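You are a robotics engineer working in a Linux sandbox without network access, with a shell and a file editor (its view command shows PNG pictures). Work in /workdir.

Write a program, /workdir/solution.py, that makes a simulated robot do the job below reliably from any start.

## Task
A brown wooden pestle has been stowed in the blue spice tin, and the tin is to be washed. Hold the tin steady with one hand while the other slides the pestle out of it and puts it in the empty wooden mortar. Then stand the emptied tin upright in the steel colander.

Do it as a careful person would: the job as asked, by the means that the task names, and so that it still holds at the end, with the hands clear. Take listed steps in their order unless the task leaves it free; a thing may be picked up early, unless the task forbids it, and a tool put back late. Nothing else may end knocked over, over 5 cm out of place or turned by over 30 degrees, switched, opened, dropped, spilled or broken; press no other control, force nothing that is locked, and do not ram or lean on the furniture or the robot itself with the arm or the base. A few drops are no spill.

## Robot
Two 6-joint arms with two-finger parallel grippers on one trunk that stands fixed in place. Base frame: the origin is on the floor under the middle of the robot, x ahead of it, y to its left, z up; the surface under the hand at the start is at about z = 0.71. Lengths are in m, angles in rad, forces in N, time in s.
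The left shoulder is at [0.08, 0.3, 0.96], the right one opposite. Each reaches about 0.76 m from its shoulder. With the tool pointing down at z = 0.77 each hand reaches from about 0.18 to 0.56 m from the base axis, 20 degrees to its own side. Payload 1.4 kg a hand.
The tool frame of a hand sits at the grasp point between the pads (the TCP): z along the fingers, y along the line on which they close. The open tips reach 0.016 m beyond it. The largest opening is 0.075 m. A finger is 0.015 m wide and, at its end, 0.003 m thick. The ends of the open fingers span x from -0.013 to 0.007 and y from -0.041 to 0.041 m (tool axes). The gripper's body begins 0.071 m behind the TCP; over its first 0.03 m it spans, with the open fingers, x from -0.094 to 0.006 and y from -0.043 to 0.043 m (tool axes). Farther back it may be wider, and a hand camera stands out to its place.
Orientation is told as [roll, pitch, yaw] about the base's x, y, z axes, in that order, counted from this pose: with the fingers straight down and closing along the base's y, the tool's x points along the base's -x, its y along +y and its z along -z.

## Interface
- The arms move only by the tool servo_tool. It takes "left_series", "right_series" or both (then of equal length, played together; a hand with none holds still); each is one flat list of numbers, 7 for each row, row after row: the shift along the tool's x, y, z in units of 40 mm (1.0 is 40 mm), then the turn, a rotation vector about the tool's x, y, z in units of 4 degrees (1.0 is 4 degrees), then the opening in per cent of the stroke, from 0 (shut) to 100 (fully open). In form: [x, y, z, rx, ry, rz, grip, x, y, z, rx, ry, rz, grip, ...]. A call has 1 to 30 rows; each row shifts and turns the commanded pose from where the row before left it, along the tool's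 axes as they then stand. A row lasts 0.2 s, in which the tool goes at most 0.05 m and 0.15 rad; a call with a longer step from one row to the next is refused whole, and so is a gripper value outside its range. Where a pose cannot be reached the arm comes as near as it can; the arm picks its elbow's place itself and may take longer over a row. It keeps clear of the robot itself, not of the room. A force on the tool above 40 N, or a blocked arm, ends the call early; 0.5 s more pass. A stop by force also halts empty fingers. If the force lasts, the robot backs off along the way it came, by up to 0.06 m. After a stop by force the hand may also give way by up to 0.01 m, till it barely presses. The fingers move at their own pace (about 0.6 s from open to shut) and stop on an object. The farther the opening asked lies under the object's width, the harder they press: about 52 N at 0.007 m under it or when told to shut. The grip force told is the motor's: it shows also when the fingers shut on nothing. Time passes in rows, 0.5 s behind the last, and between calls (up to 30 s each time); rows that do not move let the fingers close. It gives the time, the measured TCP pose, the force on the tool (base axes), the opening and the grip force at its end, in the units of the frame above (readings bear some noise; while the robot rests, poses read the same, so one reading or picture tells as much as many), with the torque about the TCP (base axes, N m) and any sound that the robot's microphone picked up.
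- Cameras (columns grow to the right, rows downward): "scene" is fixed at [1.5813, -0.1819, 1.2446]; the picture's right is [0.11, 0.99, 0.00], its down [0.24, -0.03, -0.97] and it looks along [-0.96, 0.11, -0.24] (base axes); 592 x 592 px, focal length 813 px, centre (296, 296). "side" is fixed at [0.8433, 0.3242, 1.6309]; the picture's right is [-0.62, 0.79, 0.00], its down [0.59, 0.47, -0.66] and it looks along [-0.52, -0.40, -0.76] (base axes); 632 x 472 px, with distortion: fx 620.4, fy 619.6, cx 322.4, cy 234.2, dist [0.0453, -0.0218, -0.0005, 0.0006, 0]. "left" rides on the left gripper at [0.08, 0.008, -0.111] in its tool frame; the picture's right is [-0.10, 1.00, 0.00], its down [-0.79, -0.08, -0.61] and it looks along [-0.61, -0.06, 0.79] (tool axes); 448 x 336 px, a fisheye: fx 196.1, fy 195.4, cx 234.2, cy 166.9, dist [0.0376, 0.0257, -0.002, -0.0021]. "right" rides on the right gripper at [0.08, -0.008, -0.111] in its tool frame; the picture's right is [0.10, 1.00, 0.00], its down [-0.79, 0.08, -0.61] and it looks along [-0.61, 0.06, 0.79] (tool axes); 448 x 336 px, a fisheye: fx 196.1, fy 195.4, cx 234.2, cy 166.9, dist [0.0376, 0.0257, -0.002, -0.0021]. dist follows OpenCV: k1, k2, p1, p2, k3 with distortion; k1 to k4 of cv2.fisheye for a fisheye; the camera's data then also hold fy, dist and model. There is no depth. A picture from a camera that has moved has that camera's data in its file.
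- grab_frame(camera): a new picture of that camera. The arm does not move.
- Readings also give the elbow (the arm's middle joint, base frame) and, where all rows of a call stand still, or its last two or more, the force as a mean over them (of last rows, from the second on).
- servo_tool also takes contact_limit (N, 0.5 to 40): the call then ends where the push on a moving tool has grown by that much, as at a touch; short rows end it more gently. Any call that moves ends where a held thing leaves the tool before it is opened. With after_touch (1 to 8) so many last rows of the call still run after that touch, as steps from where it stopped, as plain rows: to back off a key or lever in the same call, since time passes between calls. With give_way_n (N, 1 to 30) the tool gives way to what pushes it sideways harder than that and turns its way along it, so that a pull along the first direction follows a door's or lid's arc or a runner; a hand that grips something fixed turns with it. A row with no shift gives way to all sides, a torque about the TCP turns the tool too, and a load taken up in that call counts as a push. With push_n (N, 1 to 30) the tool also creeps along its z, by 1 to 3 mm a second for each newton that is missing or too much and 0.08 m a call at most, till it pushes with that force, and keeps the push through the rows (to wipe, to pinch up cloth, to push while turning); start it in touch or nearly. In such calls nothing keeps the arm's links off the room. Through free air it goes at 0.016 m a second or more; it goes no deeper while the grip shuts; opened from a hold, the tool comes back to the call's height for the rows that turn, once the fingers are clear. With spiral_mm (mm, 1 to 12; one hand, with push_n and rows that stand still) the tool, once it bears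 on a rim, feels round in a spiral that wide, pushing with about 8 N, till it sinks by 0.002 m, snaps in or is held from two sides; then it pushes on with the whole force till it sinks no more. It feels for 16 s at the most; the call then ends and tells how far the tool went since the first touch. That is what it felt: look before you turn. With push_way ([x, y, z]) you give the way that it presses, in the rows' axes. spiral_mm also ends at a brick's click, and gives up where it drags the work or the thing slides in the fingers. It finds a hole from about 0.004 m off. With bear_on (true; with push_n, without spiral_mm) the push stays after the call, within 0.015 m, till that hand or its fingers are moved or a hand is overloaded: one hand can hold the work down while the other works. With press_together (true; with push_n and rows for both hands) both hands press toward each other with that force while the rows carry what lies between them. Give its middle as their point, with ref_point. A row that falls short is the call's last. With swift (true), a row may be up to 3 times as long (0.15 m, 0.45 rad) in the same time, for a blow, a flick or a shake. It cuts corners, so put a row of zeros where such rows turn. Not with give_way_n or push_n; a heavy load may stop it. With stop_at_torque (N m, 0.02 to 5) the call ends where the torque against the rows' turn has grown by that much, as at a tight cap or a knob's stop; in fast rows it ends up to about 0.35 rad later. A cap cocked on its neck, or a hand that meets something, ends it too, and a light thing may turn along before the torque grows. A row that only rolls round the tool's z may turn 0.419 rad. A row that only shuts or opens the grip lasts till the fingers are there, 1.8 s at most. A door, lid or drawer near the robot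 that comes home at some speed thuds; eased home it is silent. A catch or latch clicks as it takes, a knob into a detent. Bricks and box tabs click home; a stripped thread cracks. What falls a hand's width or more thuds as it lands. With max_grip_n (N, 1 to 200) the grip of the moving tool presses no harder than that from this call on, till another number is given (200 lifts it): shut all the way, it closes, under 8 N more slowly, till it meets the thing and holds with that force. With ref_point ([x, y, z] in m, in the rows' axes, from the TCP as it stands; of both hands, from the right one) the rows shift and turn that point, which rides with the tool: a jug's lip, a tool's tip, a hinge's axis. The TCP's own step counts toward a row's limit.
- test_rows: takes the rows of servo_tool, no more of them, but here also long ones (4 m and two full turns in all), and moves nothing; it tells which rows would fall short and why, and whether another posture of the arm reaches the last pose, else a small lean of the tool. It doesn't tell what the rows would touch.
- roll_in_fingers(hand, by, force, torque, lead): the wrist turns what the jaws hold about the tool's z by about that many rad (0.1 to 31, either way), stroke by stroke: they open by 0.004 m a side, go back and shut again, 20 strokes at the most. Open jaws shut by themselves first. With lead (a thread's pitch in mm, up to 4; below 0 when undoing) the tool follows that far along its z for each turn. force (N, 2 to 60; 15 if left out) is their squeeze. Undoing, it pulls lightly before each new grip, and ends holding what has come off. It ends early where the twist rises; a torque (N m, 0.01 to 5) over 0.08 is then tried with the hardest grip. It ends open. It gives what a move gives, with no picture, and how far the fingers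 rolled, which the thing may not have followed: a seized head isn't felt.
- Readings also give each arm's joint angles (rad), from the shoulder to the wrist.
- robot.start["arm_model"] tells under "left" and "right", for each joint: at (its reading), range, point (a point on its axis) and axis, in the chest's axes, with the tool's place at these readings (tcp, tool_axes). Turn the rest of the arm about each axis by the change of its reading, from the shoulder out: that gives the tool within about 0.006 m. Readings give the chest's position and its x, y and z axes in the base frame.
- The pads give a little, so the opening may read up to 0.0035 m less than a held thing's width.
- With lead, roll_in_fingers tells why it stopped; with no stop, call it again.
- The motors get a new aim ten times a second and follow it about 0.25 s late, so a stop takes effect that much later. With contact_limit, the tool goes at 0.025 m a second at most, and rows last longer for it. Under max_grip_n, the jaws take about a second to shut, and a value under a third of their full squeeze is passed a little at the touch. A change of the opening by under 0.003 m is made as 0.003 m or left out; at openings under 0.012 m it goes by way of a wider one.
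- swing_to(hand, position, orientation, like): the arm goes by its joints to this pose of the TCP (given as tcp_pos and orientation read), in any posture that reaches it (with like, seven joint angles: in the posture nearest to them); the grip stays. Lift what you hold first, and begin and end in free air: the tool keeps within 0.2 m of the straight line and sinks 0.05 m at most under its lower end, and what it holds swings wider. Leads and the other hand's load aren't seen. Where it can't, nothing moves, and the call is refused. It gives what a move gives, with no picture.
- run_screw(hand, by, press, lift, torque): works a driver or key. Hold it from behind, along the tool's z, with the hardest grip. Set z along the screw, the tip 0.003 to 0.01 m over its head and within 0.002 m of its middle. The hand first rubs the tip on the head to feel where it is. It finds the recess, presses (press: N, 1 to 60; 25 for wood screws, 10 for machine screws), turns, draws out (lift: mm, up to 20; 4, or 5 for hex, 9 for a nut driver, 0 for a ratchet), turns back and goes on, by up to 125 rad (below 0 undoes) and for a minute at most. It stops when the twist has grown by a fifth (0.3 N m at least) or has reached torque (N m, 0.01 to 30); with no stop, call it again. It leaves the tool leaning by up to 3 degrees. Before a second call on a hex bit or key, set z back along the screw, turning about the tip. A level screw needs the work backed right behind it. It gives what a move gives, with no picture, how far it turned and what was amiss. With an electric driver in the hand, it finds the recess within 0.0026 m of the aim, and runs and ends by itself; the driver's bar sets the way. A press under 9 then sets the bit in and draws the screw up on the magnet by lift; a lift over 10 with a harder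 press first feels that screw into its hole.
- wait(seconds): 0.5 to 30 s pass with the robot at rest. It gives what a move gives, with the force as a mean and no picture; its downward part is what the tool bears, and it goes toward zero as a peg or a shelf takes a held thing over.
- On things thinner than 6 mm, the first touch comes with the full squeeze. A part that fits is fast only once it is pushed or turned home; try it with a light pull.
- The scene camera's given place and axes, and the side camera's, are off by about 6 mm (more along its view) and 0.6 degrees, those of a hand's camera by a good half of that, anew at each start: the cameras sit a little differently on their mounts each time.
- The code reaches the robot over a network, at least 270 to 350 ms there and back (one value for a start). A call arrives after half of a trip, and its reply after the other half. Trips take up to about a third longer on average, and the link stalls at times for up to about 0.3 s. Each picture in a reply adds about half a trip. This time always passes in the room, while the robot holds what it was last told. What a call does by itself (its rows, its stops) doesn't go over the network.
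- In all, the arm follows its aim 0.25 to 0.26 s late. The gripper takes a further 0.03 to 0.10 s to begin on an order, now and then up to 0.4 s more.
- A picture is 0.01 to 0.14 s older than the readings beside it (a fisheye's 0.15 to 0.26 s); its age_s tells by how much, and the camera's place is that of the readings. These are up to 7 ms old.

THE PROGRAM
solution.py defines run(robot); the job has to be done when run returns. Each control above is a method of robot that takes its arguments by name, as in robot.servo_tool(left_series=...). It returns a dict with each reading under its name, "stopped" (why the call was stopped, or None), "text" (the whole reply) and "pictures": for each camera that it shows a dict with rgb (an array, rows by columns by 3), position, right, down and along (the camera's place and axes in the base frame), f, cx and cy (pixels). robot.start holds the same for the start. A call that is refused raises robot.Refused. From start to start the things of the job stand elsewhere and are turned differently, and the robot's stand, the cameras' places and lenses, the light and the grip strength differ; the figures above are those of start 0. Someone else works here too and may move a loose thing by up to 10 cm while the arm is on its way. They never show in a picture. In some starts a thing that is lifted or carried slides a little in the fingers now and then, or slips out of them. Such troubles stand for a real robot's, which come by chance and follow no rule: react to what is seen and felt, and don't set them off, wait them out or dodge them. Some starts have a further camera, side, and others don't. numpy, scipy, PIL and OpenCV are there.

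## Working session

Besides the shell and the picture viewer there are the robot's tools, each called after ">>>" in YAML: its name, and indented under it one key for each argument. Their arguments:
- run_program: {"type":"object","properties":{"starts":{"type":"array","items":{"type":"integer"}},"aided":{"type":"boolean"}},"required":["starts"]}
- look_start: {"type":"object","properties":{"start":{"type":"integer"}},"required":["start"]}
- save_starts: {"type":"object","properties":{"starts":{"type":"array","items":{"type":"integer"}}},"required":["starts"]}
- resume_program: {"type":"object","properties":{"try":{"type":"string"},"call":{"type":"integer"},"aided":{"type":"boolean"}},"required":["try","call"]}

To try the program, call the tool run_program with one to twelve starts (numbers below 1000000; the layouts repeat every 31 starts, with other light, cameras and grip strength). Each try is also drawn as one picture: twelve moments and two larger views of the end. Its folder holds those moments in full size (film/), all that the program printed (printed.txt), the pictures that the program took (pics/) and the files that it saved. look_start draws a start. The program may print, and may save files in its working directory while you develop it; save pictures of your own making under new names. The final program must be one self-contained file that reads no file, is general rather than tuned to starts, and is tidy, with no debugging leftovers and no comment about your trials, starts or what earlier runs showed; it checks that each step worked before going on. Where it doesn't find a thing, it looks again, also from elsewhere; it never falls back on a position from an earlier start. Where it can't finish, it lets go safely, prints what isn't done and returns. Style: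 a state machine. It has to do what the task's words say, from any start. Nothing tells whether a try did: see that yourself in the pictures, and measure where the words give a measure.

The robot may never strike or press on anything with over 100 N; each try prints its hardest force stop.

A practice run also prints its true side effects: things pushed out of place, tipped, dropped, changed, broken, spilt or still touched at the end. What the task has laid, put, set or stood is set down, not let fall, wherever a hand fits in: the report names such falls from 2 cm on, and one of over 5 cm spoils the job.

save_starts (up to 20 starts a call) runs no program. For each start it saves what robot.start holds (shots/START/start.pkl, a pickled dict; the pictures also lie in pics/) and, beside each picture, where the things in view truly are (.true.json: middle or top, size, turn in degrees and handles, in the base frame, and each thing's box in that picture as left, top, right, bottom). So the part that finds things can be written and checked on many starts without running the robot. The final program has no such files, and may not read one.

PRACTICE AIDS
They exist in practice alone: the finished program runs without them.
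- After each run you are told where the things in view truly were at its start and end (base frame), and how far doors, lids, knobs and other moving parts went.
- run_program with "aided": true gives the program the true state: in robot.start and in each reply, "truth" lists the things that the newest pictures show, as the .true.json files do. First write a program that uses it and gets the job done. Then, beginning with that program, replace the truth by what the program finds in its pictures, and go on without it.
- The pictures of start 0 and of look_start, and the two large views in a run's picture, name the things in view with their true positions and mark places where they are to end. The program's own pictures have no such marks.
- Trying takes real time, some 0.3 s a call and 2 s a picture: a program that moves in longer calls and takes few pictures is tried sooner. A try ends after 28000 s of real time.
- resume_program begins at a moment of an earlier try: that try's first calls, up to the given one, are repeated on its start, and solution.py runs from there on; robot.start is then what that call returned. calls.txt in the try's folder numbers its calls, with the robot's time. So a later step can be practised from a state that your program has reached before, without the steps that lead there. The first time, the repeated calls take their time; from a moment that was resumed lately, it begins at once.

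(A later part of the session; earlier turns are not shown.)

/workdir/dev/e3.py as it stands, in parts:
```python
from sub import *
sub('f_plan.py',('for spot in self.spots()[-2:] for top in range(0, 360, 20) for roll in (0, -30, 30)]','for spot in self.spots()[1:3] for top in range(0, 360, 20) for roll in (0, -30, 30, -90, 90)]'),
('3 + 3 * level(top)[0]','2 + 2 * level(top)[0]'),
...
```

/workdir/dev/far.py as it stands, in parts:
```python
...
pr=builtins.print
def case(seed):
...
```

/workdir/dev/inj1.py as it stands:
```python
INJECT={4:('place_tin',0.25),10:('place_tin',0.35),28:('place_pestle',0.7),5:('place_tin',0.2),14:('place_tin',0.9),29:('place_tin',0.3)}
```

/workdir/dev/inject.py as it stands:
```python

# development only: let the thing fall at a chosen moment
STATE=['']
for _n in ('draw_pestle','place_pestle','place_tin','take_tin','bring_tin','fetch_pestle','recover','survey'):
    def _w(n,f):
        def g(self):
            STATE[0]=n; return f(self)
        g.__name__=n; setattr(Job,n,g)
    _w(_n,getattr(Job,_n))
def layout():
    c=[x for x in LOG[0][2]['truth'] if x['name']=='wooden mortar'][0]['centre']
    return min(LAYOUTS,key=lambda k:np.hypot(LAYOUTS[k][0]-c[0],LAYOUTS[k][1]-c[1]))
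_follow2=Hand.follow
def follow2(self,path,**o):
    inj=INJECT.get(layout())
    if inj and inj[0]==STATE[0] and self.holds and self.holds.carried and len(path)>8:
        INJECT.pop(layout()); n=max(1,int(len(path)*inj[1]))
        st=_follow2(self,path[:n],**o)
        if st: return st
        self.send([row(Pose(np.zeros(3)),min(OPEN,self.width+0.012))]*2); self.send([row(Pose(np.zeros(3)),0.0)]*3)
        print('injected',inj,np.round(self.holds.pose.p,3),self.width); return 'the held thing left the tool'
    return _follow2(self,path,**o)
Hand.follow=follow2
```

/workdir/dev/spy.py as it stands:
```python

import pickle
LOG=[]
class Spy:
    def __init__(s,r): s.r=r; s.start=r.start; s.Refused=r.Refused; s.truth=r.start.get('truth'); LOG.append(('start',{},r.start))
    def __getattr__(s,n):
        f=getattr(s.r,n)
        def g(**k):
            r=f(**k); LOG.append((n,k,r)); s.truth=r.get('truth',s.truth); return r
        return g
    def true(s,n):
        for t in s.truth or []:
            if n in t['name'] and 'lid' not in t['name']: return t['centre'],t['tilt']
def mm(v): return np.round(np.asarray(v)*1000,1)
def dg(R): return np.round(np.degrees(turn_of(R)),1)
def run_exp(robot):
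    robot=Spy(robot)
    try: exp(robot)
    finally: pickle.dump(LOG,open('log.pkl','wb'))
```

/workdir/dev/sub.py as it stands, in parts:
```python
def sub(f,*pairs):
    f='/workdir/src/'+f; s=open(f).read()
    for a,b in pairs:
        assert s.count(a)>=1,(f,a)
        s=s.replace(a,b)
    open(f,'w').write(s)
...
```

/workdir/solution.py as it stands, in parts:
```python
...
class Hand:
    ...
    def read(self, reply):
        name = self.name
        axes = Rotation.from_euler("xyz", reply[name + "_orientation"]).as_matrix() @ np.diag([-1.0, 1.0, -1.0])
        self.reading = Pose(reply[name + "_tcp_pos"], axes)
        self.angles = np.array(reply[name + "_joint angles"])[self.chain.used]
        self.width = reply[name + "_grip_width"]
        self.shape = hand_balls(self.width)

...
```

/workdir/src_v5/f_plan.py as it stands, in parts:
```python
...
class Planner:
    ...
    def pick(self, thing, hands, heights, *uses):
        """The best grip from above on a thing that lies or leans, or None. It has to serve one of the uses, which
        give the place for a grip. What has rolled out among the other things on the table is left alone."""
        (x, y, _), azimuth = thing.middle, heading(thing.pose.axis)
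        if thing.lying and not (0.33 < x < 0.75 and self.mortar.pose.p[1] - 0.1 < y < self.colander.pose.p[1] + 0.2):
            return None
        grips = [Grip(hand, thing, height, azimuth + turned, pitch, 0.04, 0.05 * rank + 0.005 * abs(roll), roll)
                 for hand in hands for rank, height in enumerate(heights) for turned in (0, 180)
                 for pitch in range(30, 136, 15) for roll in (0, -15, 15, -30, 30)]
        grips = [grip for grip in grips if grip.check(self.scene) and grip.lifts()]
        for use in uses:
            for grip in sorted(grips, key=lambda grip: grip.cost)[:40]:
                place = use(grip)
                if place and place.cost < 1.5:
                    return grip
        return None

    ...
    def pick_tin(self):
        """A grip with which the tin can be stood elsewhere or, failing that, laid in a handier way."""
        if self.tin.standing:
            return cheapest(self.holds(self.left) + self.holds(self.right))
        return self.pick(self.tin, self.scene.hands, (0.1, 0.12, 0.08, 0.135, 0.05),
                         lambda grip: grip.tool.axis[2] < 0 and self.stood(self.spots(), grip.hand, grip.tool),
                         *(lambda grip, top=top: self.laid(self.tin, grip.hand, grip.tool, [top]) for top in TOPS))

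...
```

```bash
cd /workdir && cat src/a_geom.py src/c_arm.py src/d_hand.py src/e_world.py
```

```text
"""Takes the pestle out of the spice tin, puts it in the mortar and stands the tin in the colander.

The outlines of the four things are fitted to all pictures at once, together with the true poses of the hands and the
cameras (Scene). Grips, places and ways are chosen by reach and clearance (Planner). A state machine (Job) does the
steps, checks each of them by sight and by the fingers' width, and looks afresh after any setback.
"""
from functools import cache
from itertools import combinations

import cv2
import numpy as np
from scipy.sparse.csgraph import dijkstra
from scipy.spatial.distance import cdist
from scipy.spatial.transform import Rotation

TABLE = 0.71  # the height of the table's top
OPEN = 0.075  # the fingers' largest opening
UP = np.array([0.0, 0.0, 1.0])
HANDS = ("left", "right")


# ---------------------------------------------------------------- geometry

def unit(v):
    return v / (np.linalg.norm(v, axis=-1, keepdims=True) + 1e-12)


def ramp(x, zero, one):
    return np.clip((x - zero) / (one - zero), 0.0, 1.0)


def turn(vector):
    return Rotation.from_rotvec(vector).as_matrix()


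def turn_of(matrix):
    return Rotation.from_matrix(matrix).as_rotvec()


def heading(v):
    return np.degrees(np.arctan2(v[1], v[0]))


def level(azimuth):
    return np.array([np.cos(np.radians(azimuth)), np.sin(np.radians(azimuth)), 0.0])


def pointing(azimuth, pitch):
    """Tool axes with the fingers along an azimuth, pitched down, closing level (degrees)."""
    z = level(azimuth) * np.cos(np.radians(pitch)) - UP * np.sin(np.radians(pitch))
    y = level(azimuth + 90)
    return np.column_stack([np.cross(y, z), y, z])


def leaning(azimuth, tilt):
    """The axes of a thing whose top leans that far toward the azimuth (degrees)."""
    return turn(np.radians(tilt) * level(azimuth + 90))


def along(corners, step):
    """Evenly spaced points on a polyline."""
    corners = np.asarray(corners, float)
    way = np.r_[0, np.cumsum(np.linalg.norm(np.diff(corners, axis=0), axis=1))]
    at = np.linspace(0, way[-1], max(2, int(way[-1] / step) + 1))
    return np.column_stack([np.interp(at, way, c) for c in corners.T])


def ring(radius, height, start=0.0, end=2 * np.pi, count=72):
    a = np.linspace(start, end, count, endpoint=False) + (end - start) / count / 2
    return np.column_stack([radius * np.cos(a), radius * np.sin(a), np.full(count, height)])


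class Pose:
    """A place p and axes R in the base frame."""

    def __init__(self, p, R=np.eye(3)):
        self.p, self.R = np.array(p, float), np.array(R, float)

    def out(self, local):
        return self.p + np.asarray(local) @ self.R.T

    def into(self, points):
        return (np.asarray(points) - self.p) @ self.R

    def then(self, other):
        return Pose(self.out(other.p), self.R @ other.R)

    def inverse(self):
        return Pose(-self.p @ self.R, self.R.T)

    def shifted(self, shift):
        return Pose(self.p + shift, self.R)

    def toward(self, other, part):
        return Pose(self.p + part * (other.p - self.p), turn(part * turn_of(other.R @ self.R.T)) @ self.R)

    @property
    def axis(self):
        return self.R[:, 2]

    @property
    def tilt(self):
        return np.degrees(np.arccos(np.clip(self.R[2, 2], -1, 1)))


class Body(Pose):
    """A pose to be fitted, with how far it may lie from its first guess (m and degrees)."""

    def __init__(self, pose, shift, angle):
        super().__init__(pose.p, pose.R)
        self.guess = Pose(pose.p, pose.R)
        self.spread = np.r_[np.broadcast_to(shift, 3), np.radians(np.broadcast_to(angle, 3))] + 1e-5


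# ---------------------------------------------------------------- the robot's shape

def balls_on(corners, radius):
    points = along(corners, 0.7 * radius)
    return np.column_stack([points, np.full(len(points), radius)])


@cache
def hand_balls(width):
    """Balls (x, y, z, r) that fill a hand, in the tool's axes."""
    fingers = []
    for z, back in zip((0.013, 0.005, -0.005, -0.017, -0.030, -0.043, -0.056),
                       (-0.007, -0.012, -0.019, -0.029, -0.040, -0.058, -0.085)):
        r = np.interp(z, [-0.056, -0.005, 0.013], [0.012, 0.005, 0.003])
        for side in (-1, 1):
            fingers.append(balls_on([(0.006 - r, side * (width / 2 + r), z), (back, side * (width / 2 + r), z)], r))
    palm = [balls_on([(x, -0.036, -0.072), (x, 0.036, -0.072)], 0.012) for x in np.linspace(-0.085, -0.003, 6)]
    motor = balls_on([(-0.044, 0, -0.1), (-0.044, 0, -0.18)], 0.031)
    wrist = balls_on([(-0.1, 0, -0.16), (-0.1, 0, -0.17)], 0.055)
    bracket = balls_on([(-0.014, 0, -0.118), (0.08, 0, -0.118)], 0.008)
    camera = balls_on([(0.088, -0.007, -0.119), (0.088, 0.007, -0.119)], 0.016)
    return np.vstack([*fingers, *palm, motor, wrist, bracket, camera])


def placed(balls, pose):
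    return np.column_stack([pose.out(balls[:, :3]), balls[:, 3]])


def apart(these, those):
    """The least distance between two sets of balls."""
    return (cdist(these[:, :3], those[:, :3]) - these[:, 3:] - those[:, 3]).min()


class Chain:
    """The joints of one arm."""

    def __init__(self, model, chest):
        self.used = used = [i for i, axis in enumerate(model["axis"]) if np.any(axis)]
        self.rest = np.array(model["at"])[used]
        self.limits = np.array(model["range"])[used]
        self.points = chest.out(np.array(model["point"])[used])
        self.axes = unit(np.array(model["axis"])[used] @ chest.R.T)
        self.tool = chest.then(Pose(model["tcp"], Rotation.from_matrix(np.transpose(model["tool_axes"])).as_matrix()))

    def forward(self, angles):
        """The tool's pose and each joint's point and axis."""
        moved, points, axes = Pose(np.zeros(3)), [], []
        for R, point, axis in zip(turn(self.axes * (angles - self.rest)[:, None]), self.points, self.axes):
            points.append(moved.out(point))
            axes.append(moved.R @ axis)
            moved = moved.then(Pose(point - R @ point, R))
        return moved.then(self.tool), np.array(points), np.array(axes)

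    def solve(self, goal, angles=None, margin=1.0):
        """Joint angles that reach the goal with the elbow bent and clear of the joints' ends, or None."""
        angles = self.rest.copy() if angles is None else angles.copy()
        lowest, highest = (self.limits + np.multiply(margin, (0.1, -0.1))).T
        for _ in range(25):
            tool, points, axes = self.forward(angles)
            miss = np.r_[goal.p - tool.p, 0.2 * turn_of(goal.R @ tool.R.T)]
            if np.linalg.norm(miss) < 1e-4:
                return angles if self.bend(points) > 0.02 * margin else None
            slope = np.vstack([np.cross(axes, tool.p - points).T, 0.2 * axes.T])
            step = np.linalg.solve(slope.T @ slope + 1e-4 * np.eye(len(angles)), slope.T @ miss)
            angles = np.clip(angles + step / max(1.0, 2 * abs(step).max()), lowest, highest)
        return None

    @staticmethod
    def bend(points):
        """The share by which the arm, with its joints at these points, is shorter than when stretched."""
        return 1 - np.linalg.norm(points[3] - points[1]) / np.linalg.norm(np.diff(points[1:4], axis=0), axis=1).sum()

    def cramp(self, angles):
        """Grows quickly as a joint nears its end or the arm its full stretch."""
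        to_end, bend = abs(self.limits - angles[:, None]).min(), self.bend(self.forward(angles)[1])
        return 3 * np.exp(-to_end / 0.1) + 2 * np.exp(-bend / 0.015)

    def balls(self, angles):
        return balls_on(self.forward(angles)[1][1:5], 0.04)


# ---------------------------------------------------------------- moving

class Trouble(Exception):
    """A step did not work."""


def row(step, opening):
    """A step in the tool's axes as a row of servo_tool."""
    return [*(step.p / 0.04), *(np.degrees(turn_of(step.R)) / 4), 100 * opening / OPEN]


def span(a, b):
    """How far two poses lie apart (m), a turn counting as a way."""
    return max(np.linalg.norm(b.p - a.p), 0.28 * np.linalg.norm(turn_of(b.R @ a.R.T)))


class Hand:
    """One arm: what it reads, where it truly is, and how it is moved."""
    PLAY = np.array([0.004, 0.012, 0.0045, 0.0045, 0.005, 0.0045])  # how far friction lets a joint trail its aim

    def __init__(self, robot, name):
        self.robot, self.name = robot, name
        chest = Pose(robot.start["chest position"], np.transpose(robot.start["chest axes"]))
        self.chain = Chain(robot.start["arm_model"][name], chest)
        self.side = side = 1 if name == "left" else -1
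        self.park = Pose(chest.out([0.30, side * 0.32, 0.09]), pointing(-side * 15, 65))
        self.error = Pose(np.zeros(3))  # the true pose against the read one, as last seen
        self.looks = []  # the joint angles and the error at each look
        self.trail = np.zeros(6)  # how far each joint now trails its aim
        self.opening = OPEN
        self.holds = None
        self.mount = self.gains = None  # its camera's place on the tool and white balance
        self.last_grip, self.failed = None, []  # the grip taken last, and those that did not work
        self.read(robot.start)

    def read(self, reply):
        name = self.name
        axes = Rotation.from_euler("xyz", reply[name + "_orientation"]).as_matrix() @ np.diag([-1.0, 1.0, -1.0])
        self.reading = Pose(reply[name + "_tcp_pos"], axes)
        self.angles = np.array(reply[name + "_joint angles"])[self.chain.used]
        self.width = reply[name + "_grip_width"]
        self.shape = hand_balls(self.width)

    def true(self, reading):
        return Pose(reading.p + self.error.p, self.error.R @ reading.R)

    @property
    def pose(self):
        return self.true(self.reading)

    @pose.setter
    def pose(self, seen):
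        self.error = Pose(seen.p - self.reading.p, seen.R @ self.reading.R.T)
        self.looks = [*self.looks, (self.angles, self.error)]

    def body(self):
        """The pose for a fit, with the error that was seen in the most similar posture.
        The more the joints have turned since the last look, the less sure it is."""
        change = 1.0
        if self.looks:
            turned = np.array([abs(self.angles - angles).max() for angles, _ in self.looks])
            change = min(change, 2 * turned[-1])
            self.error = self.looks[-1 if turned[-1] < turned.min() + 0.2 else turned.argmin()][1]
        return Body(self.pose, 0.002 + 0.005 * change, 0.5 + 2.0 * change)

    def outward(self, point):
        """The heading from the shoulder to the point."""
        return heading(point - self.chain.points[0])

    def solve(self, pose, near=None, margin=1.0):
        return self.chain.solve(Pose(pose.p - self.error.p, self.error.R.T @ pose.R), near, margin)

    def balls(self, angles=None):
        pose = self.pose if angles is None else self.true(self.chain.forward(angles)[0])
        return np.vstack([self.chain.balls(self.angles if angles is None else angles), placed(self.shape, pose)])

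    def send(self, rows, **options):
        reply = self.robot.servo_tool(**{self.name + "_series": [float(v) for r in rows for v in r]}, **options)
        self.read(reply)
        return reply["stopped"] or next((text for key, text in reply.items() if "out of reach" in key), None)

    def grips(self, thing):
        """Whether the fingers stand as far apart as the thing is wide."""
        return -0.011 < self.width - 2 * thing.radius < 0.006 and self.opening == 0.0

    def grip(self, opening):
        self.opening = opening
        self.send([row(Pose(np.zeros(3)), opening)] * 3)

    def line(self, goals, pace):
        """Joint angles along straight lines through the goals, `pace` (m) apart."""
        path, last = [self.angles], self.pose
        for goal in goals:
            count = int(span(last, goal) / pace) + 1
            for i in range(count):
                path.append(self.solve(last.toward(goal, (i + 1) / count), path[-1], margin=0.0))
                if path[-1] is None:
                    raise Trouble(f"the {self.name} hand cannot reach {np.round(goal.p, 2)}")
            last = goal
        return path[1:]

    def follow(self, path, **options):
        """Runs along the joint angles, leading each joint by as much as it trails. Returns why it stopped, or None."""
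        moved, trail, rows = self.angles, self.trail, []
        aim = self.chain.forward(moved + trail)[0]
        for angles, after in zip(path, [*path[1:], path[-1]]):
            going = abs(after - moved) > 0.003
            trail = np.where(going, np.sign(after - moved) * self.PLAY, trail)
            moved = np.where(going, angles, moved)
            last, aim = aim, self.chain.forward(moved + trail)[0]
            poses = [last.toward(aim, part) for part in np.linspace(0, 1, int(span(last, aim) / 0.04) + 2)]
            rows += [row(a.inverse().then(b), self.opening) for a, b in zip(poses, poses[1:])]
        stopped = None
        while rows and not stopped:
            stopped, rows = self.send(rows[:30], **options), rows[30:]
        self.trail = trail * (not stopped)
        if not stopped and span(self.reading, self.chain.forward(path[-1])[0]) > 0.035:
            return "it did not get there"
        return stopped


# ---------------------------------------------------------------- the scene

def camera_pose(picture):
    axes = np.column_stack([picture["right"], picture["down"], picture["along"]])
    return Pose(picture["position"], Rotation.from_matrix(axes).as_matrix())


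def grid(middle, reach, step=0.01):
    x, y = np.meshgrid(*(np.arange(-int(r / step), int(r / step) + 1) * step for r in np.broadcast_to(reach, 2)))
    return middle + np.column_stack([x.ravel(), y.ravel(), np.zeros(x.size)])


def snapshot(objects):
    return [(each, dict(vars(each))) for each in objects]


def restore(saved):
    for each, fields in saved:
        vars(each).update(fields)


class Scene:
    """Where the things and the hands are, as the cameras show it."""
    WHOLE_TABLE = grid(np.array([0.57, 0.0, TABLE]), (0.33, 0.6))
    SURE, LIKELY, FOUND = 0.33, 0.24, 0.15  # shares of a thing's outline

    def __init__(self, robot, hands):
        self.robot, self.hands = robot, hands
        self.mortar, self.colander = Mortar(), Colander()
        self.tin = Tin(self.mortar, self.colander)
        self.pestle = Pestle(self.tin, self.mortar, self.colander)
        self.things = self.mortar, self.colander, self.tin, self.pestle
        pictures = robot.start["pictures"]
        self.fixed = {name: Body(camera_pose(pictures[name]), 0.006, 0.5) for name in pictures if name not in HANDS}
        for hand in hands:
            self.learn_camera(hand, pictures[hand.name])

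    @staticmethod
    def learn_camera(hand, picture):
        """Finds the colour cast of the hand's camera from the grey housing, and its place from the open fingers."""
        tool, given = Body(Pose(np.zeros(3)), 0, 0), hand.reading.inverse().then(camera_pose(picture))
        view = View(picture, given, tool)
        housing = np.median(view.sample(view.soft, view.project(Fingers.housing)), axis=0)
        hand.gains = Fingers.tint * housing[1] / housing
        mounts = [Body(given.then(Pose(depth * UP)), 0.003, 0.4) for depth in (0.0, -0.006, 0.006, -0.012, 0.012)]
        best = 0.0
        for mount in mounts:
            sighting = Sighting(View(picture, mount, tool, hand.gains), Fingers(), tool, 0.006)
            fit([sighting])
            if hand.mount is None or sighting.support > 1.1 * best:
                hand.mount, best = mount, sighting.support

    def views(self, hands):
        """New pictures from the fixed cameras and from those of these hands."""
        cameras = [(name, body, Pose(np.zeros(3))) for name, body in self.fixed.items()]
        cameras += [(hand.name, hand.body(), hand.mount, hand.gains) for hand in hands]
        robot = np.vstack([hand.balls() for hand in self.hands])
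        views = {}
        for name, *camera in cameras:
            views[name] = View(self.robot.grab_frame(camera=name)["pictures"][name], *camera)
            views[name].hide_behind(robot)
        return views

    def other(self, hand):
        return self.hands[1 - self.hands.index(hand)]

    def refine(self, views):
        """Fits the things and the hands to the views."""
        sightings = {}
        for thing in self.things:
            body, slack = thing.body(), 0.025 if thing.carried else 0.015
            sightings[thing] = [Sighting(view, thing, body, slack) for view in views.values()]
        fit(sum(sightings.values(), []))
        for hand in self.hands:
            if hand.name in views:
                hand.pose = views[hand.name].body
        for thing, its in sightings.items():
            thing.pose, thing.stirred = its[0].body, False
            thing.seen = sum(s.support for s in its) / (sum(s.count for s in its) + 20)
            thing.witnesses = sum(s.support > 8 for s in its)

    def stir(self, thing):
        """Notes that the thing, and so whatever is in it, may have been pushed."""
        for each in self.things:
            each.stirred |= thing in (each, each.base)

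    def settle(self, thing, views, guesses):
        """Tries guesses (pose, base) for a thing, and takes one only where the views bear it out clearly better.
        One camera alone cannot tell depth: it will only do for the first good guess in a vessel or a hand."""
        parts = [*self.things, *self.hands, *(view.body for view in views.values())]
        first = best = snapshot(parts)
        to_beat = max(self.LIKELY, 1.2 * thing.seen)
        for pose, base in guesses:
            thing.put(pose, base)
            self.stir(thing)
            self.refine(views)
            if thing.seen > to_beat and (thing.witnesses > 1 or (base and best is first)):
                best, to_beat = snapshot(parts), 1.2 * thing.seen
            restore(first)
        restore(best)

    def guesses(self, thing, views):
        """Where the thing may be, in each vessel and on the table, at each likely tilt:
        of the poses that its colours suggest, the best one and the one whose outline fits best."""
        def outline_fit(pose):
            sightings = (Sighting(view, thing, Body(pose, 0, 0), 0.01) for view in views.values())
            return sum(s.slide(np.clip(s.slack * s.scale, 3, 20)) for s in sightings)

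        kinds = [(vessel, grid(vessel.pose.out([0, 0, vessel.floor]), 0.7 * vessel.radius), tilt)
                 for vessel in thing.vessels for tilt in vessel.tilts]
        kinds += [(None, self.WHOLE_TABLE[::2 if tilt else 1], tilt) for tilt in thing.rests]
        for base, spots, tilt in kinds:
            found = {}
            for azimuth in range(0, 360 if tilt else 1, 20):
                R = leaning(azimuth, tilt)
                feet = spots + thing.radius * np.sin(np.radians(tilt)) * UP
                scores = search(views.values(), thing, feet, R)
                if base:
                    scores *= base.off_axis(feet + thing.height / 2 * R[:, 2]) < 0.7 * base.radius
                if scores.max() > 0.15:
                    found[Pose(feet[scores.argmax()], R)] = scores.max()
            if found:
                for pose in dict.fromkeys([max(found, key=found.get), max(found, key=outline_fit)]):
                    yield pose, base

    def turn_mouth_right(self, views):
        """The tin's label looks the same either way round; the open end is the one with the bare band."""
        def support(pose):
            sightings = [Sighting(view, Mouth(), Body(pose, 0, 0), 0.0) for view in views.values()]
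            for sighting in sightings:
                sighting.measure(2)
            return sum(sighting.weights.sum() for sighting in sightings if sighting.count)

        tin = self.tin
        tin.pose = max(tin.pose, tin.pose.then(Pose(sum(tin.label) * UP, leaning(0, 180))), key=support)

    def update(self, views):
        """Fits everything to the views, and follows a standing thing whose colours show that it was shifted."""
        self.refine(views)
        for thing in self.things:
            if thing.standing and not thing.holder:
                spots = grid(thing.pose.p, 0.13)
                scores = search(views.values(), thing, spots)
                if scores.max() > max(0.2, scores[thing.off_axis(spots) < 0.012].max() + 0.05):
                    self.settle(thing, views, [(Pose(spots[scores.argmax()]), None)])

    def look(self, hand):
        """Brings the things and this hand up to date, also where its load has slid or swung in the fingers."""
        views, thing = self.views([hand]), hand.holds
        self.update(views)
        if thing and thing.carried:
            self.settle(thing, views, [(thing.pose.then(Pose(slid * UP)), hand) for slid in (-0.03, -0.06)])
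            if thing.seen < self.LIKELY:
                swings = [Pose(np.zeros(3), leaning(0, angle)) for angle in (15, -15, 30, -30)]
                self.settle(thing, views, [(hand.pose.then(swing).then(thing.local), hand) for swing in swings])

    def survey(self):
        """Looks all over the table for whatever no hand holds. Returns the names of the things not found."""
        views = self.views(self.hands)
        if self.pestle.local is None:
            for thing in (self.mortar, self.colander, self.tin):
                thing.put(Pose(self.WHOLE_TABLE[search(views.values(), thing, self.WHOLE_TABLE).argmax()]))
            self.pestle.put(self.tin.pose.shifted(self.tin.floor * UP), self.tin)
        self.refine(views)
        self.update(views)
        for thing in self.things:
            if (thing.seen < self.SURE or thing.lying) and not thing.holder:
                self.settle(thing, views, self.guesses(thing, views))
        if self.tin.pose.tilt > 20 and not self.tin.holder:
            self.turn_mouth_right(views)
        missing = [thing.name for thing in self.things if thing.seen < self.FOUND and not thing.holder]
        if not missing:
            self.fixed = {name: Body(body, 0.0005, 0.03) for name, body in self.fixed.items()}
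        return missing

    def room(self, balls, ignoring=()):
        """The least distance between these balls and the table or a thing that is not carried."""
        gaps = [thing.gap(balls) for thing in self.things if not thing.carried and thing not in ignoring]
        return min((balls[:, 2] - balls[:, 3]).min() - TABLE, *gaps)
```

```bash
cd /workdir && cat dev/lib.py | head -40 && cat dev/b.sh dev/build.sh dev/sub.py && cat > dev/far2.py <<'EOF'
from far import *
import sys
a,b=int(sys.argv[1]),int(sys.argv[2])
n=0
for seed in range(a,b):
    J,mid,top=case(seed); t0=time.process_time()
    g=J.plan.pick_tin()
    n+=g is not None
    pr(seed,np.round(mid[:2],2),round(top),g and (g.hand.name,g.height,round(g.azimuth-top),g.pitch,g.roll,round(g.cost,2)),'cpu %.0f'%(time.process_time()-t0),flush=True)
pr(n)
EOF
cd dev && (python far2.py 0 16 > /tmp/f0.txt & python far2.py 16 32 > /tmp/f1.txt; wait) ; cat /tmp/f0.txt /tmp/f1.txt
```

```text
import glob,sys
sys.path.insert(0,'/workdir/dev')
for f in sorted(glob.glob(__import__('os').environ.get('SRC','/workdir/src')+'/[a-y]_*.py')): exec(compile(open(f).read(),f,'exec'))
from cam import start; from mont import mont
import pickle,time
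R0=np.diag([-1.,1,-1])
def rpose(r,h): return Pose(r[h+'_tcp_pos'],Rotation.from_euler('xyz',r[h+'_orientation']).as_matrix()@R0)
def cpose(c): return Pose(c['position'],Rotation.from_matrix(np.column_stack([c['right'],c['down'],c['along']])).as_matrix())
def draw(view,sights,k=2,box=None):
    im=cv2.resize(view.lens['rgb'][...,::-1],None,fx=k,fy=k,interpolation=cv2.INTER_CUBIC)
    if view.screen is not None:
        m=cv2.resize((view.screen<5).astype(np.uint8),None,fx=k,fy=k,interpolation=cv2.INTER_NEAREST)
        cv2.drawContours(im,cv2.findContours(m,cv2.RETR_LIST,cv2.CHAIN_APPROX_SIMPLE)[0],-1,(255,0,255),1)
    for s in sights:
        if s.view is not view or not s.count: continue
        for p in view.project(s.body.out(s.points)): cv2.circle(im,tuple(((p+.5)*k-.5).astype(int).tolist()),1,(0,255,0),-1)
        for p,w in zip(s.edges,s.weights):
            if w>0.3: cv2.circle(im,tuple(((p+.5)*k-.5).astype(int).tolist()),1,(0,255,255),-1)
    if box is not None: im=im[box[1]*k:box[3]*k,box[0]*k:box[2]*k]
    return im
#!/bin/bash
cd /workdir; cat src/[a-y]_*.py dev/spy.py dev/hook.py "$@" > solution.py
#!/bin/bash
cd /workdir; cat src/[a-y]_*.py "$@" > solution.py
def sub(f,*pairs):
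    f='/workdir/src/'+f; s=open(f).read()
    for a,b in pairs:
        assert s.count(a)>=1,(f,a)
        s=s.replace(a,b)
    open(f,'w').write(s)
def between(f,a,b,new):
    f='/workdir/src/'+f; s=open(f).read(); i=s.index(a); j=s.index(b,i) if b else len(s)
    open(f,'w').write(s[:i]+new+s[j:])
0 [ 0.63 -0.03] 7 ('right', 0.08, 0, 45, 0, np.float64(0.24)) cpu 16
1 [ 0.77 -0.01] 4 None cpu 0
2 [ 0.69 -0.15] -51 ('right', 0.1, 180, 105, 30, np.float64(1.6)) cpu 6
3 [ 0.71 -0.17] -106 None cpu 3
4 [0.65 0.11] 49 None cpu 4
5 [0.73 0.06] 13 None cpu 4
6 [ 0.65 -0.1 ] 22 ('right', 0.12, 0, 45, -15, np.float64(0.72)) cpu 7
7 [0.76 0.02] 12 None cpu 0
8 [ 0.73 -0.17] -54 None cpu 3
9 [0.77 0.08] 45 None cpu 0
10 [0.63 0.11] 43 None cpu 3
11 [ 0.65 -0.01] 31 ('left', 0.1, 0, 45, -30, np.float64(0.95)) cpu 8
12 [ 0.68 -0.07] -29 ('right', 0.05, 0, 45, 15, np.float64(0.66)) cpu 10
13 [0.69 0.09] -5 None cpu 3
14 [0.61 0.07] 22 ('right', 0.08, 0, 45, 30, np.float64(0.93)) cpu 6
15 [0.56 0.08] 29 ('left', 0.12, 0, 75, -15, np.float64(0.49)) cpu 4
7
16 [ 0.73 -0.15] 9 ('right', 0.05, 0, 45, 0, np.float64(0.55)) cpu 8
17 [0.59 0.07] 43 ('left', 0.12, 0, 90, -30, np.float64(0.99)) cpu 5
18 [ 0.68 -0.09] -41 ('right', 0.05, 180, 105, 30, np.float64(1.88)) cpu 8
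19 [ 0.57 -0.04] -6 ('left', 0.05, 0, 75, -30, np.float64(1.2)) cpu 23
20 [ 0.67 -0.06] -23 ('right', 0.05, 0, 45, 15, np.float64(0.59)) cpu 8
21 [ 0.75 -0.1 ] 52 ('right', 0.05, 0, 45, -30, np.float64(1.26)) cpu 5
22 [ 0.72 -0.13] -47 ('right', 0.05, 180, 105, 30, np.float64(2.16)) cpu 5
23 [0.68 0.01] 20 ('right', 0.05, 0, 45, 0, np.float64(0.81)) cpu 6
24 [ 0.69 -0.07] -29 ('right', 0.08, 0, 45, 30, np.float64(0.93)) cpu 9
25 [ 0.57 -0.04] -58 ('right', 0.1, 180, 75, 15, np.float64(0.86)) cpu 12
26 [ 0.68 -0.09] -56 ('right', 0.05, 180, 90, 30, np.float64(1.44)) cpu 4
27 [ 0.67 -0.02] 29 ('left', 0.05, 0, 45, -30, np.float64(1.04)) cpu 7
28 [ 0.69 -0.01] 41 ('right', 0.05, 0, 45, -15, np.float64(0.67)) cpu 8
29 [ 0.67 -0.11] -26 None cpu 3
30 [ 0.72 -0.01] -1 None cpu 6
31 [0.63 0.04] 50 None cpu 7
13
```

```bash
cd /workdir && cp -r src src_v6 && cd dev && python - <<'EOF'
from sub import *
sub('f_plan.py',("(0.1, 0.12, 0.08, 0.135, 0.05),","(0.1, 0.12, 0.08, 0.135, 0.05, 0.025),"),("0.33 < x < 0.75","0.33 < x < 0.78"))
EOF
(python far2.py 0 16 > /tmp/f0.txt & python far2.py 16 32 > /tmp/f1.txt; wait) ; cat /tmp/f0.txt /tmp/f1.txt
```

```text
0 [ 0.63 -0.03] 7 ('right', 0.08, 0, 45, 0, np.float64(0.24)) cpu 24
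1 [ 0.77 -0.01] 4 None cpu 5
2 [ 0.69 -0.15] -51 ('right', 0.025, 180, 90, 30, np.float64(1.52)) cpu 10
3 [ 0.71 -0.17] -106 None cpu 4
4 [0.65 0.11] 49 ('right', 0.025, 0, 45, 0, np.float64(1.48)) cpu 8
5 [0.73 0.06] 13 None cpu 6
6 [ 0.65 -0.1 ] 22 ('right', 0.12, 0, 45, -15, np.float64(0.72)) cpu 8
7 [0.76 0.02] 12 None cpu 5
8 [ 0.73 -0.17] -54 None cpu 4
9 [0.77 0.08] 45 None cpu 3
10 [0.63 0.11] 43 None cpu 3
11 [ 0.65 -0.01] 31 ('left', 0.1, 0, 45, -30, np.float64(0.95)) cpu 11
12 [ 0.68 -0.07] -29 ('right', 0.025, 0, 45, 15, np.float64(0.64)) cpu 17
13 [0.69 0.09] -5 ('left', 0.025, 0, 45, 30, np.float64(1.09)) cpu 5
14 [0.61 0.07] 22 ('right', 0.08, 0, 45, 30, np.float64(0.93)) cpu 8
15 [0.56 0.08] 29 ('left', 0.12, 0, 75, -15, np.float64(0.49)) cpu 6
9
16 [ 0.73 -0.15] 9 ('right', 0.025, 0, 45, 0, np.float64(0.39)) cpu 15
17 [0.59 0.07] 43 ('left', 0.1, 0, 75, -15, np.float64(0.71)) cpu 8
18 [ 0.68 -0.09] -41 ('right', 0.05, 180, 105, 30, np.float64(1.88)) cpu 14
19 [ 0.57 -0.04] -6 ('right', 0.12, 0, 45, 0, np.float64(0.35)) cpu 24
20 [ 0.67 -0.06] -23 ('right', 0.05, 0, 45, 15, np.float64(0.59)) cpu 16
21 [ 0.75 -0.1 ] 52 ('right', 0.025, 0, 45, -30, np.float64(1.06)) cpu 7
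22 [ 0.72 -0.13] -47 ('right', 0.025, 180, 105, 30, np.float64(1.73)) cpu 7
23 [0.68 0.01] 20 ('right', 0.025, 0, 45, 0, np.float64(0.41)) cpu 10
24 [ 0.69 -0.07] -29 ('right', 0.025, 0, 45, 15, np.float64(0.72)) cpu 14
25 [ 0.57 -0.04] -58 ('right', 0.1, 180, 90, 15, np.float64(0.53)) cpu 14
26 [ 0.68 -0.09] -56 ('right', 0.025, 180, 90, 30, np.float64(1.33)) cpu 4
27 [ 0.67 -0.02] 29 ('left', 0.05, 0, 45, -30, np.float64(1.04)) cpu 11
28 [ 0.69 -0.01] 41 ('right', 0.05, 0, 45, -15, np.float64(0.67)) cpu 13
29 [ 0.67 -0.11] -26 None cpu 6
30 [ 0.72 -0.01] -1 ('left', 0.025, 0, 45, -30, np.float64(1.13)) cpu 12
31 [0.63 0.04] 50 None cpu 11
14
```

```bash
cd /workdir && sed -n 1,200p src/b_see.py
```

```text
# ---------------------------------------------------------------- colours
# A colour is (log brightness, log red/green, log blue/green).

def colours(rgb):
    logs = np.log(rgb + 8.0)
    return np.log(rgb.mean(-1) + 8.0), logs[..., 0] - logs[..., 1], logs[..., 2] - logs[..., 1]


def blue(c):
    return ramp(c[2], 0.03, 0.18) * ramp(c[1] + c[2], 0.08, 0.24) * ramp(c[1], 0.5, 0.35)


def brown(c):
    return ramp(c[1], 0.42, 0.60) * ramp(c[2], -0.15, -0.35)


def grey(c):
    return ramp(abs(c[1] - 0.04), 0.26, 0.14) * ramp(abs(c[2] + 0.02), 0.30, 0.16)


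def blue_edge(inner, outer):
    return blue(inner) * ramp(inner[2] - outer[2] + 0.5 * np.minimum(inner[1] - outer[1], 0.2), 0.04, 0.2)


def brown_edge(inner, outer):
    return ramp(inner[1], 0.35, 0.55) * ramp(inner[1] - outer[1], 0.04, 0.22)


def hollow_edge(inner, outer):
    return ramp(inner[1], 0.25, 0.42) * ramp(outer[0] - inner[0], 0.08, 0.35)


def steel_edge(inner, outer):
    warmer = (outer[1] - outer[2]) - (inner[1] - inner[2])
    return grey(inner) * np.maximum(ramp(abs(warmer), 0.12, 0.45), 0.5 * ramp(inner[0] - outer[0], 0.2, 0.6))


def dark_edge(inner, outer):
    return grey(inner) * ramp(outer[0] - inner[0], 0.15, 0.5)


def any_edge(inner, outer):
    return ramp(sum(abs(a - b) for a, b in zip(inner, outer)), 0.25, 0.7)


def finger_edge(inner, outer):
    warmer = (outer[1] - outer[2]) - (inner[1] - inner[2])
    dark = grey(inner) * ramp(inner[0], 5.0, 4.7)
    return dark * np.maximum(ramp(warmer, 0.1, 0.4), ramp(outer[0] - inner[0], 0.2, 0.6))


# ---------------------------------------------------------------- things
# Things are turned about their own z, with the foot at the origin. For an eye in these axes, outlines() gives
# curves as (points, a point on the inner side, edge test) and patches() gives (points, colour, weight).
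# `wall` is the middle line (radius, height) of the solid part, which reaches `thick` to both sides of it.
# What is in a vessel rests on its `floor`, leans by about one of its `tilts` and shows through its `window`.
# A hand comes to a thing with its fingers `opening` apart, and goes on till the TCP is `bite` beyond its middle line.

def silhouette(profile, eye, step):
    """Points on the outline that an eye sees of a shape with this profile (radius, height)."""
    points = np.vstack([ring(r, h) for r, h in profile])
    ahead = unit(points.mean(0) - eye)
    across = unit(np.cross(ahead, [0.3, 0.2, 0.93]))
    rays = points - eye
    flat = np.column_stack([rays @ across, rays @ np.cross(ahead, across)]) / np.maximum(rays @ ahead, 1e-3)[:, None]
    hull = cv2.convexHull((1000 * flat).astype(np.float32), returnPoints=False).ravel()
    outline = along(points[np.r_[hull, hull[0]]], step)
    radii = np.interp(outline[:, 2:], *np.transpose(profile)[::-1])
    outline[:, :2] *= np.minimum(1.0, radii / np.linalg.norm(outline[:, :2], axis=1, keepdims=True))
    return outline


class Thing:
    """Something that rests on the table, sits in a vessel or is carried."""
    rests = (0,)  # the tilts at which it can rest on the table

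    def __init__(self, *vessels):
        self.vessels = vessels  # those that it fits into
        self.base = None  # the vessel or the hand that it goes with
        self.local = None  # its pose in the axes of that base
        self.holder = None  # the hand that grips it
        self.stirred = True  # whether it may have been pushed since the last look
        self.seen = 0.0  # the share of its outline that the last look confirmed
        self.witnesses = 0  # how many cameras had a part in that

    @property
    def pose(self):
        return self.base.pose.then(self.local) if self.base else self.local

    @pose.setter
    def pose(self, pose):
        self.local = self.base.pose.inverse().then(pose) if self.base else Pose(pose.p, pose.R)

    @property
    def carried(self):
        return self.base is not None and (self.base is self.holder or self.base.carried)

    @property
    def standing(self):
        return self.base is None and self.local.tilt < 10

    @property
    def lying(self):
        return self.base is None and self.local.tilt > 20

    def put(self, pose, base=None):
        """Notes that the thing is now at about this pose and goes with that base."""
        self.base, self.stirred = base, True
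        self.pose = pose

    def release(self):
        """Notes that no hand holds the thing any more. In a vessel it sinks to the floor."""
        pose, self.holder = self.pose, None
        vessel = next((vessel for vessel in self.vessels if vessel.contains(self)), None)
        if vessel:
            pose = Pose([*pose.p[:2], vessel.pose.p[2] + vessel.floor + self.radius * np.hypot(*pose.axis[:2])], pose.R)
        self.put(pose, vessel)

    def body(self):
        """The pose for a fit, with how far the thing may have shifted and turned since the last look."""
        if self.carried:
            return Body(self.pose, 0.008, 4.0)
        if self.standing:
            return Body(self.pose, np.multiply((1, 1, 0), 0.03 if self.stirred else 0.003), 0.0)
        shift, angle = (np.array([0.006, 0.006, 0.002]), 4.0) if self.stirred else (np.full(3, 0.001), 0.3)
        if self.base and self.pose.tilt < 12 and abs(self.local.p[2] - self.base.floor) < 0.02:
            on_floor = Pose([*self.local.p[:2], self.base.floor], self.local.R)
            return Body(self.base.pose.then(on_floor), shift * (1, 1, 0), angle)
        return Body(self.pose, shift, angle)

    def contains(self, thing):
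        """Whether the thing's foot is in this vessel, with its top uppermost."""
        foot = self.pose.into(thing.pose.p)
        inside = np.hypot(foot[0], foot[1]) < self.radius and -0.01 < foot[2] < self.height + 0.01
        return inside and thing.pose.tilt < 75

    def hides(self, points, eye):
        """Which points lie in this vessel where the eye does not see them through its window."""
        points, eye = self.pose.into(points), self.pose.into(eye)
        inside = (np.hypot(points[..., 0], points[..., 1]) < self.radius) & (points[..., 2] < self.height + 0.01)
        part = (self.height - points[..., 2]) / np.maximum(eye[2] - points[..., 2], 1e-3)
        crossing = points + part[..., None] * (eye - points)
        return inside & (np.hypot(crossing[..., 0], crossing[..., 1]) >= self.window)

    @property
    def middle(self):
        return self.pose.out([0, 0, self.height / 2])

    def off_axis(self, points):
        """How far the points lie from the thing's middle line."""
        local = self.pose.into(points)
        return np.linalg.norm(local - np.clip(local[..., 2:], 0.0, self.height) * UP, axis=-1)

    def balls(self):
        """Small balls (x, y, z, r) all round the thing, in its own axes."""
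        return np.vstack([np.column_stack([ring(self.radius, h, count=10), np.full(10, 0.003)])
                          for h in np.linspace(0, self.height, 8)])

    def gap(self, balls):
        """The least distance between these balls and the thing."""
        local = self.pose.into(balls[:, :3])
        flat = np.column_stack([np.hypot(local[:, 0], local[:, 1]), local[:, 2]])[:, None] - self.wall[:-1]
        edges = np.diff(self.wall, axis=0)
        part = np.clip((flat * edges).sum(-1) / (edges ** 2).sum(-1), 0, 1)
        return (np.linalg.norm(flat - part[..., None] * edges, axis=-1).min(1) - balls[:, 3]).min() - self.thick


class Tin(Thing):
    name, radius, height, label = "tin", 0.036, 0.16, (0.005, 0.136)
    floor, tilts, window, rests = 0.004, (0,), 0.0, (0, 90)
    opening, bite = OPEN, -0.004
    wall, thick = np.array([(0, 0), (radius, 0), (radius, height)]), 0.0

    def outlines(self, eye):
        facing = np.arctan2(eye[1], eye[0])
        half = np.arccos(min(0.99, self.radius / np.hypot(eye[0], eye[1])))
        middle = np.mean(self.label) * UP
        curves = []
        for a in (facing - half, facing + half):
            x, y = self.radius * np.cos(a), self.radius * np.sin(a)
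            curves.append((along([(x, y, h) for h in self.label], 0.004)[1:-1], middle, blue_edge))
        for h in self.label:
            arc = ring(self.radius, h, facing - 0.85 * half, facing + 0.85 * half, 18)
            curves.append((arc, arc * [1, 1, 0] + middle, blue_edge))
        if eye[2] > self.height + np.hypot(eye[0], eye[1]):
            curves.append((ring(self.radius - 0.001, self.height, count=48), self.height * UP, dark_edge))
        return curves

    def patches(self, eye):
        facing = np.arctan2(eye[1], eye[0])
        front = np.vstack([ring(self.radius, h, facing - 1.0, facing + 1.0, 4) for h in np.linspace(0.015, 0.125, 6)])
        return [(front, blue, 1.0), (silhouette([(0.055, -0.02), (0.055, 0.16)], eye, 0.025), blue, -0.8)]


class Pestle(Thing):
    name, radius, height = "pestle", 0.020, 0.224
    opening, bite, rests = 0.065, 0.005, (90,)
    profile = [(0.009, 0.0), (0.017, 0.007), (0.021, 0.02), (0.022, 0.108), (0.019, 0.15), (0.0205, 0.212),
```

```bash
cd /workdir && bash dev/b.sh dev/layouts.txt dev/inject.py dev/inj1.py && python -c "import ast;ast.parse(open('solution.py').read())" && echo ok
```

```text
ok
```

>>> run_program:
  starts: [10,5,29,4]
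  aided: true

```text
start 10: the program ran to its end; ended at 290 s after 149 calls; force stops 0; side effects: caddy tipped; caddy was dropped, not set down; picture: runs/031_start10/film.png
truly, at the start (base frame, m): anise tin middle [0.554, 0.0, 0.79], turned -90.0 degrees; wooden pestle middle [0.554, 0.0, 0.826], turned -90.0 degrees; wooden mortar middle [0.517, -0.148, 0.761], turned 11.0 degrees; colander middle [0.514, 0.23, 0.772], turned -90.0 degrees; tin lid middle [0.434, -0.4, 0.72], turned -90.0 degrees; bottle cap middle [0.788, -0.342, 0.902], turned -90.0 degrees; jar lid middle [0.779, -0.242, 0.785], turned -20.0 degrees; fish sauce bottle middle [0.788, -0.342, 0.81], turned -90.0 degrees; sugar jar middle [0.778, -0.242, 0.746], turned -20.0 degrees; jar lid middle [0.783, -0.153, 0.785], turned -80.0 degrees; wind guard middle [0.5, -0.715, 0.809], turned -90.0 degrees; salt jar middle [0.783, -0.152, 0.746], turned -80.0 degrees; clay pot middle [0.495, -0.735, 0.844], turned -115.0 degrees
truly, at the end (base frame, m): anise tin middle [0.695, -0.004, 0.745], turned -108.0 degrees; wooden pestle middle [0.501, -0.179, 0.817], turned -83.0 degrees; wooden mortar middle [0.517, -0.148, 0.761], turned 11.0 degrees; colander middle [0.514, 0.23, 0.772], turned -90.0 degrees; tin lid middle [0.434, -0.4, 0.72], turned -90.0 degrees
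#118 injected ('place_tin', 0.35) [0.556 0.037 0.893] 0.0
#118 place_tin: the tin slipped out of the left hand
#125 bring_tin: no hand can get at the tin
#129 bring_tin: no hand can get at the tin
#133 bring_tin: no hand can get at the tin
#137 bring_tin: no hand can get at the tin
#141 bring_tin: no hand can get at the tin
#145 bring_tin: no hand can get at the tin
#149 bring_tin: no hand can get at the tin
#149 Not done: the tin does not stand in the colander.

start 5: the program ran to its end; ended at 253 s after 146 calls; force stops 0; side effects: caddy tipped; caddy was dropped, not set down; picture: runs/031_start5/film.png
truly, at the start (base frame, m): anise tin middle [0.63, 0.0, 0.79], turned -90.0 degrees; wooden pestle middle [0.63, 0.0, 0.826], turned -90.0 degrees; wooden mortar middle [0.613, -0.217, 0.761], turned 99.0 degrees; colander middle [0.488, 0.232, 0.772], turned 2.0 degrees; tin lid middle [0.51, -0.4, 0.72], turned -90.0 degrees; wind guard middle [0.5, -0.715, 0.809], turned -90.0 degrees; clay pot middle [0.495, -0.735, 0.844], turned -115.0 degrees
truly, at the end (base frame, m): anise tin middle [0.755, -0.052, 0.745], turned -112.0 degrees; wooden pestle middle [0.602, -0.25, 0.818], turned -166.0 degrees; wooden mortar middle [0.613, -0.217, 0.761], turned 99.0 degrees; colander middle [0.488, 0.232, 0.772], turned 2.0 degrees; tin lid middle [0.51, -0.4, 0.72], turned -90.0 degrees
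#115 injected ('place_tin', 0.2) [0.623 0.    0.837] 0.0
#115 place_tin: the tin slipped out of the left hand
#122 bring_tin: no hand can get at the tin
#126 bring_tin: no hand can get at the tin
#130 bring_tin: no hand can get at the tin
#134 bring_tin: no hand can get at the tin
#138 bring_tin: no hand can get at the tin
#142 bring_tin: no hand can get at the tin
#146 bring_tin: no hand can get at the tin
#146 Not done: the tin does not stand in the colander.

start 29: the program ran to its end; ended at 253 s after 145 calls; force stops 0; side effects: caddy tipped; caddy was dropped, not set down; picture: runs/031_start29/film.png
truly, at the start (base frame, m): anise tin middle [0.59, -0.073, 0.79], turned -90.0 degrees; wooden pestle middle [0.59, -0.073, 0.826], turned -90.0 degrees; wooden mortar middle [0.62, -0.209, 0.761], turned 173.0 degrees; colander middle [0.49, 0.208, 0.772], turned 102.0 degrees; tin lid middle [0.47, -0.473, 0.72], turned -90.0 degrees; jar lid middle [0.815, -0.315, 0.785], turned -20.0 degrees; wind guard middle [0.5, -0.715, 0.809], turned -90.0 degrees; jar lid middle [0.819, -0.226, 0.785], turned -80.0 degrees; sugar jar middle [0.814, -0.315, 0.746], turned -20.0 degrees; bottle cap middle [0.824, -0.415, 0.902], turned -90.0 degrees; clay pot middle [0.495, -0.735, 0.844], turned -115.0 degrees
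truly, at the end (base frame, m): anise tin middle [0.693, -0.123, 0.745], turned -122.0 degrees; wooden pestle middle [0.596, -0.234, 0.818], turned -67.0 degrees; wooden mortar middle [0.62, -0.209, 0.761], turned 173.0 degrees; colander middle [0.49, 0.208, 0.772], turned 102.0 degrees; tin lid middle [0.47, -0.473, 0.72], turned -90.0 degrees
#114 injected ('place_tin', 0.3) [ 0.576 -0.05   0.879] 0.0
#114 place_tin: the tin slipped out of the left hand
#121 bring_tin: no hand can get at the tin
#125 bring_tin: no hand can get at the tin
#129 bring_tin: no hand can get at the tin
#133 bring_tin: no hand can get at the tin
#137 bring_tin: no hand can get at the tin
#141 bring_tin: no hand can get at the tin
#145 bring_tin: no hand can get at the tin
#145 Not done: the tin does not stand in the colander.

start 4: the program ran to its end; ended at 253 s after 145 calls; force stops 0; side effects: caddy tipped; caddy was dropped, not set down; picture: runs/031_start4/film.png
truly, at the start (base frame, m): anise tin middle [0.56, 0.0, 0.79], turned -90.0 degrees; wooden pestle middle [0.56, 0.0, 0.826], turned -90.0 degrees; wooden mortar middle [0.601, -0.299, 0.761], turned -128.0 degrees; colander middle [0.477, 0.236, 0.772], turned 104.0 degrees; tin lid middle [0.44, -0.4, 0.72], turned -90.0 degrees; bottle cap middle [0.793, -0.342, 0.902], turned -90.0 degrees; jar lid middle [0.784, -0.242, 0.785], turned -20.0 degrees; fish sauce bottle middle [0.793, -0.342, 0.81], turned -90.0 degrees; sugar jar middle [0.783, -0.242, 0.746], turned -20.0 degrees; jar lid middle [0.788, -0.153, 0.785], turned -80.0 degrees; wind guard middle [0.5, -0.715, 0.809], turned -90.0 degrees; salt jar middle [0.788, -0.152, 0.746], turned -80.0 degrees; clay pot middle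 [0.495, -0.735, 0.844], turned -115.0 degrees
truly, at the end (base frame, m): anise tin middle [0.641, -0.2, 0.745], turned -103.0 degrees; wooden pestle middle [0.568, -0.285, 0.818], turned -173.0 degrees; wooden mortar middle [0.601, -0.299, 0.761], turned -128.0 degrees; colander middle [0.477, 0.236, 0.772], turned 104.0 degrees; tin lid middle [0.44, -0.4, 0.72], turned -90.0 degrees
#114 injected ('place_tin', 0.25) [0.564 0.001 0.857] 0.0
#114 place_tin: the tin slipped out of the left hand
#121 bring_tin: no hand can get at the tin
#125 bring_tin: no hand can get at the tin
#129 bring_tin: no hand can get at the tin
#133 bring_tin: no hand can get at the tin
#137 bring_tin: no hand can get at the tin
#141 bring_tin: no hand can get at the tin
#145 bring_tin: no hand can get at the tin
#145 Not done: the tin does not stand in the colander.
```

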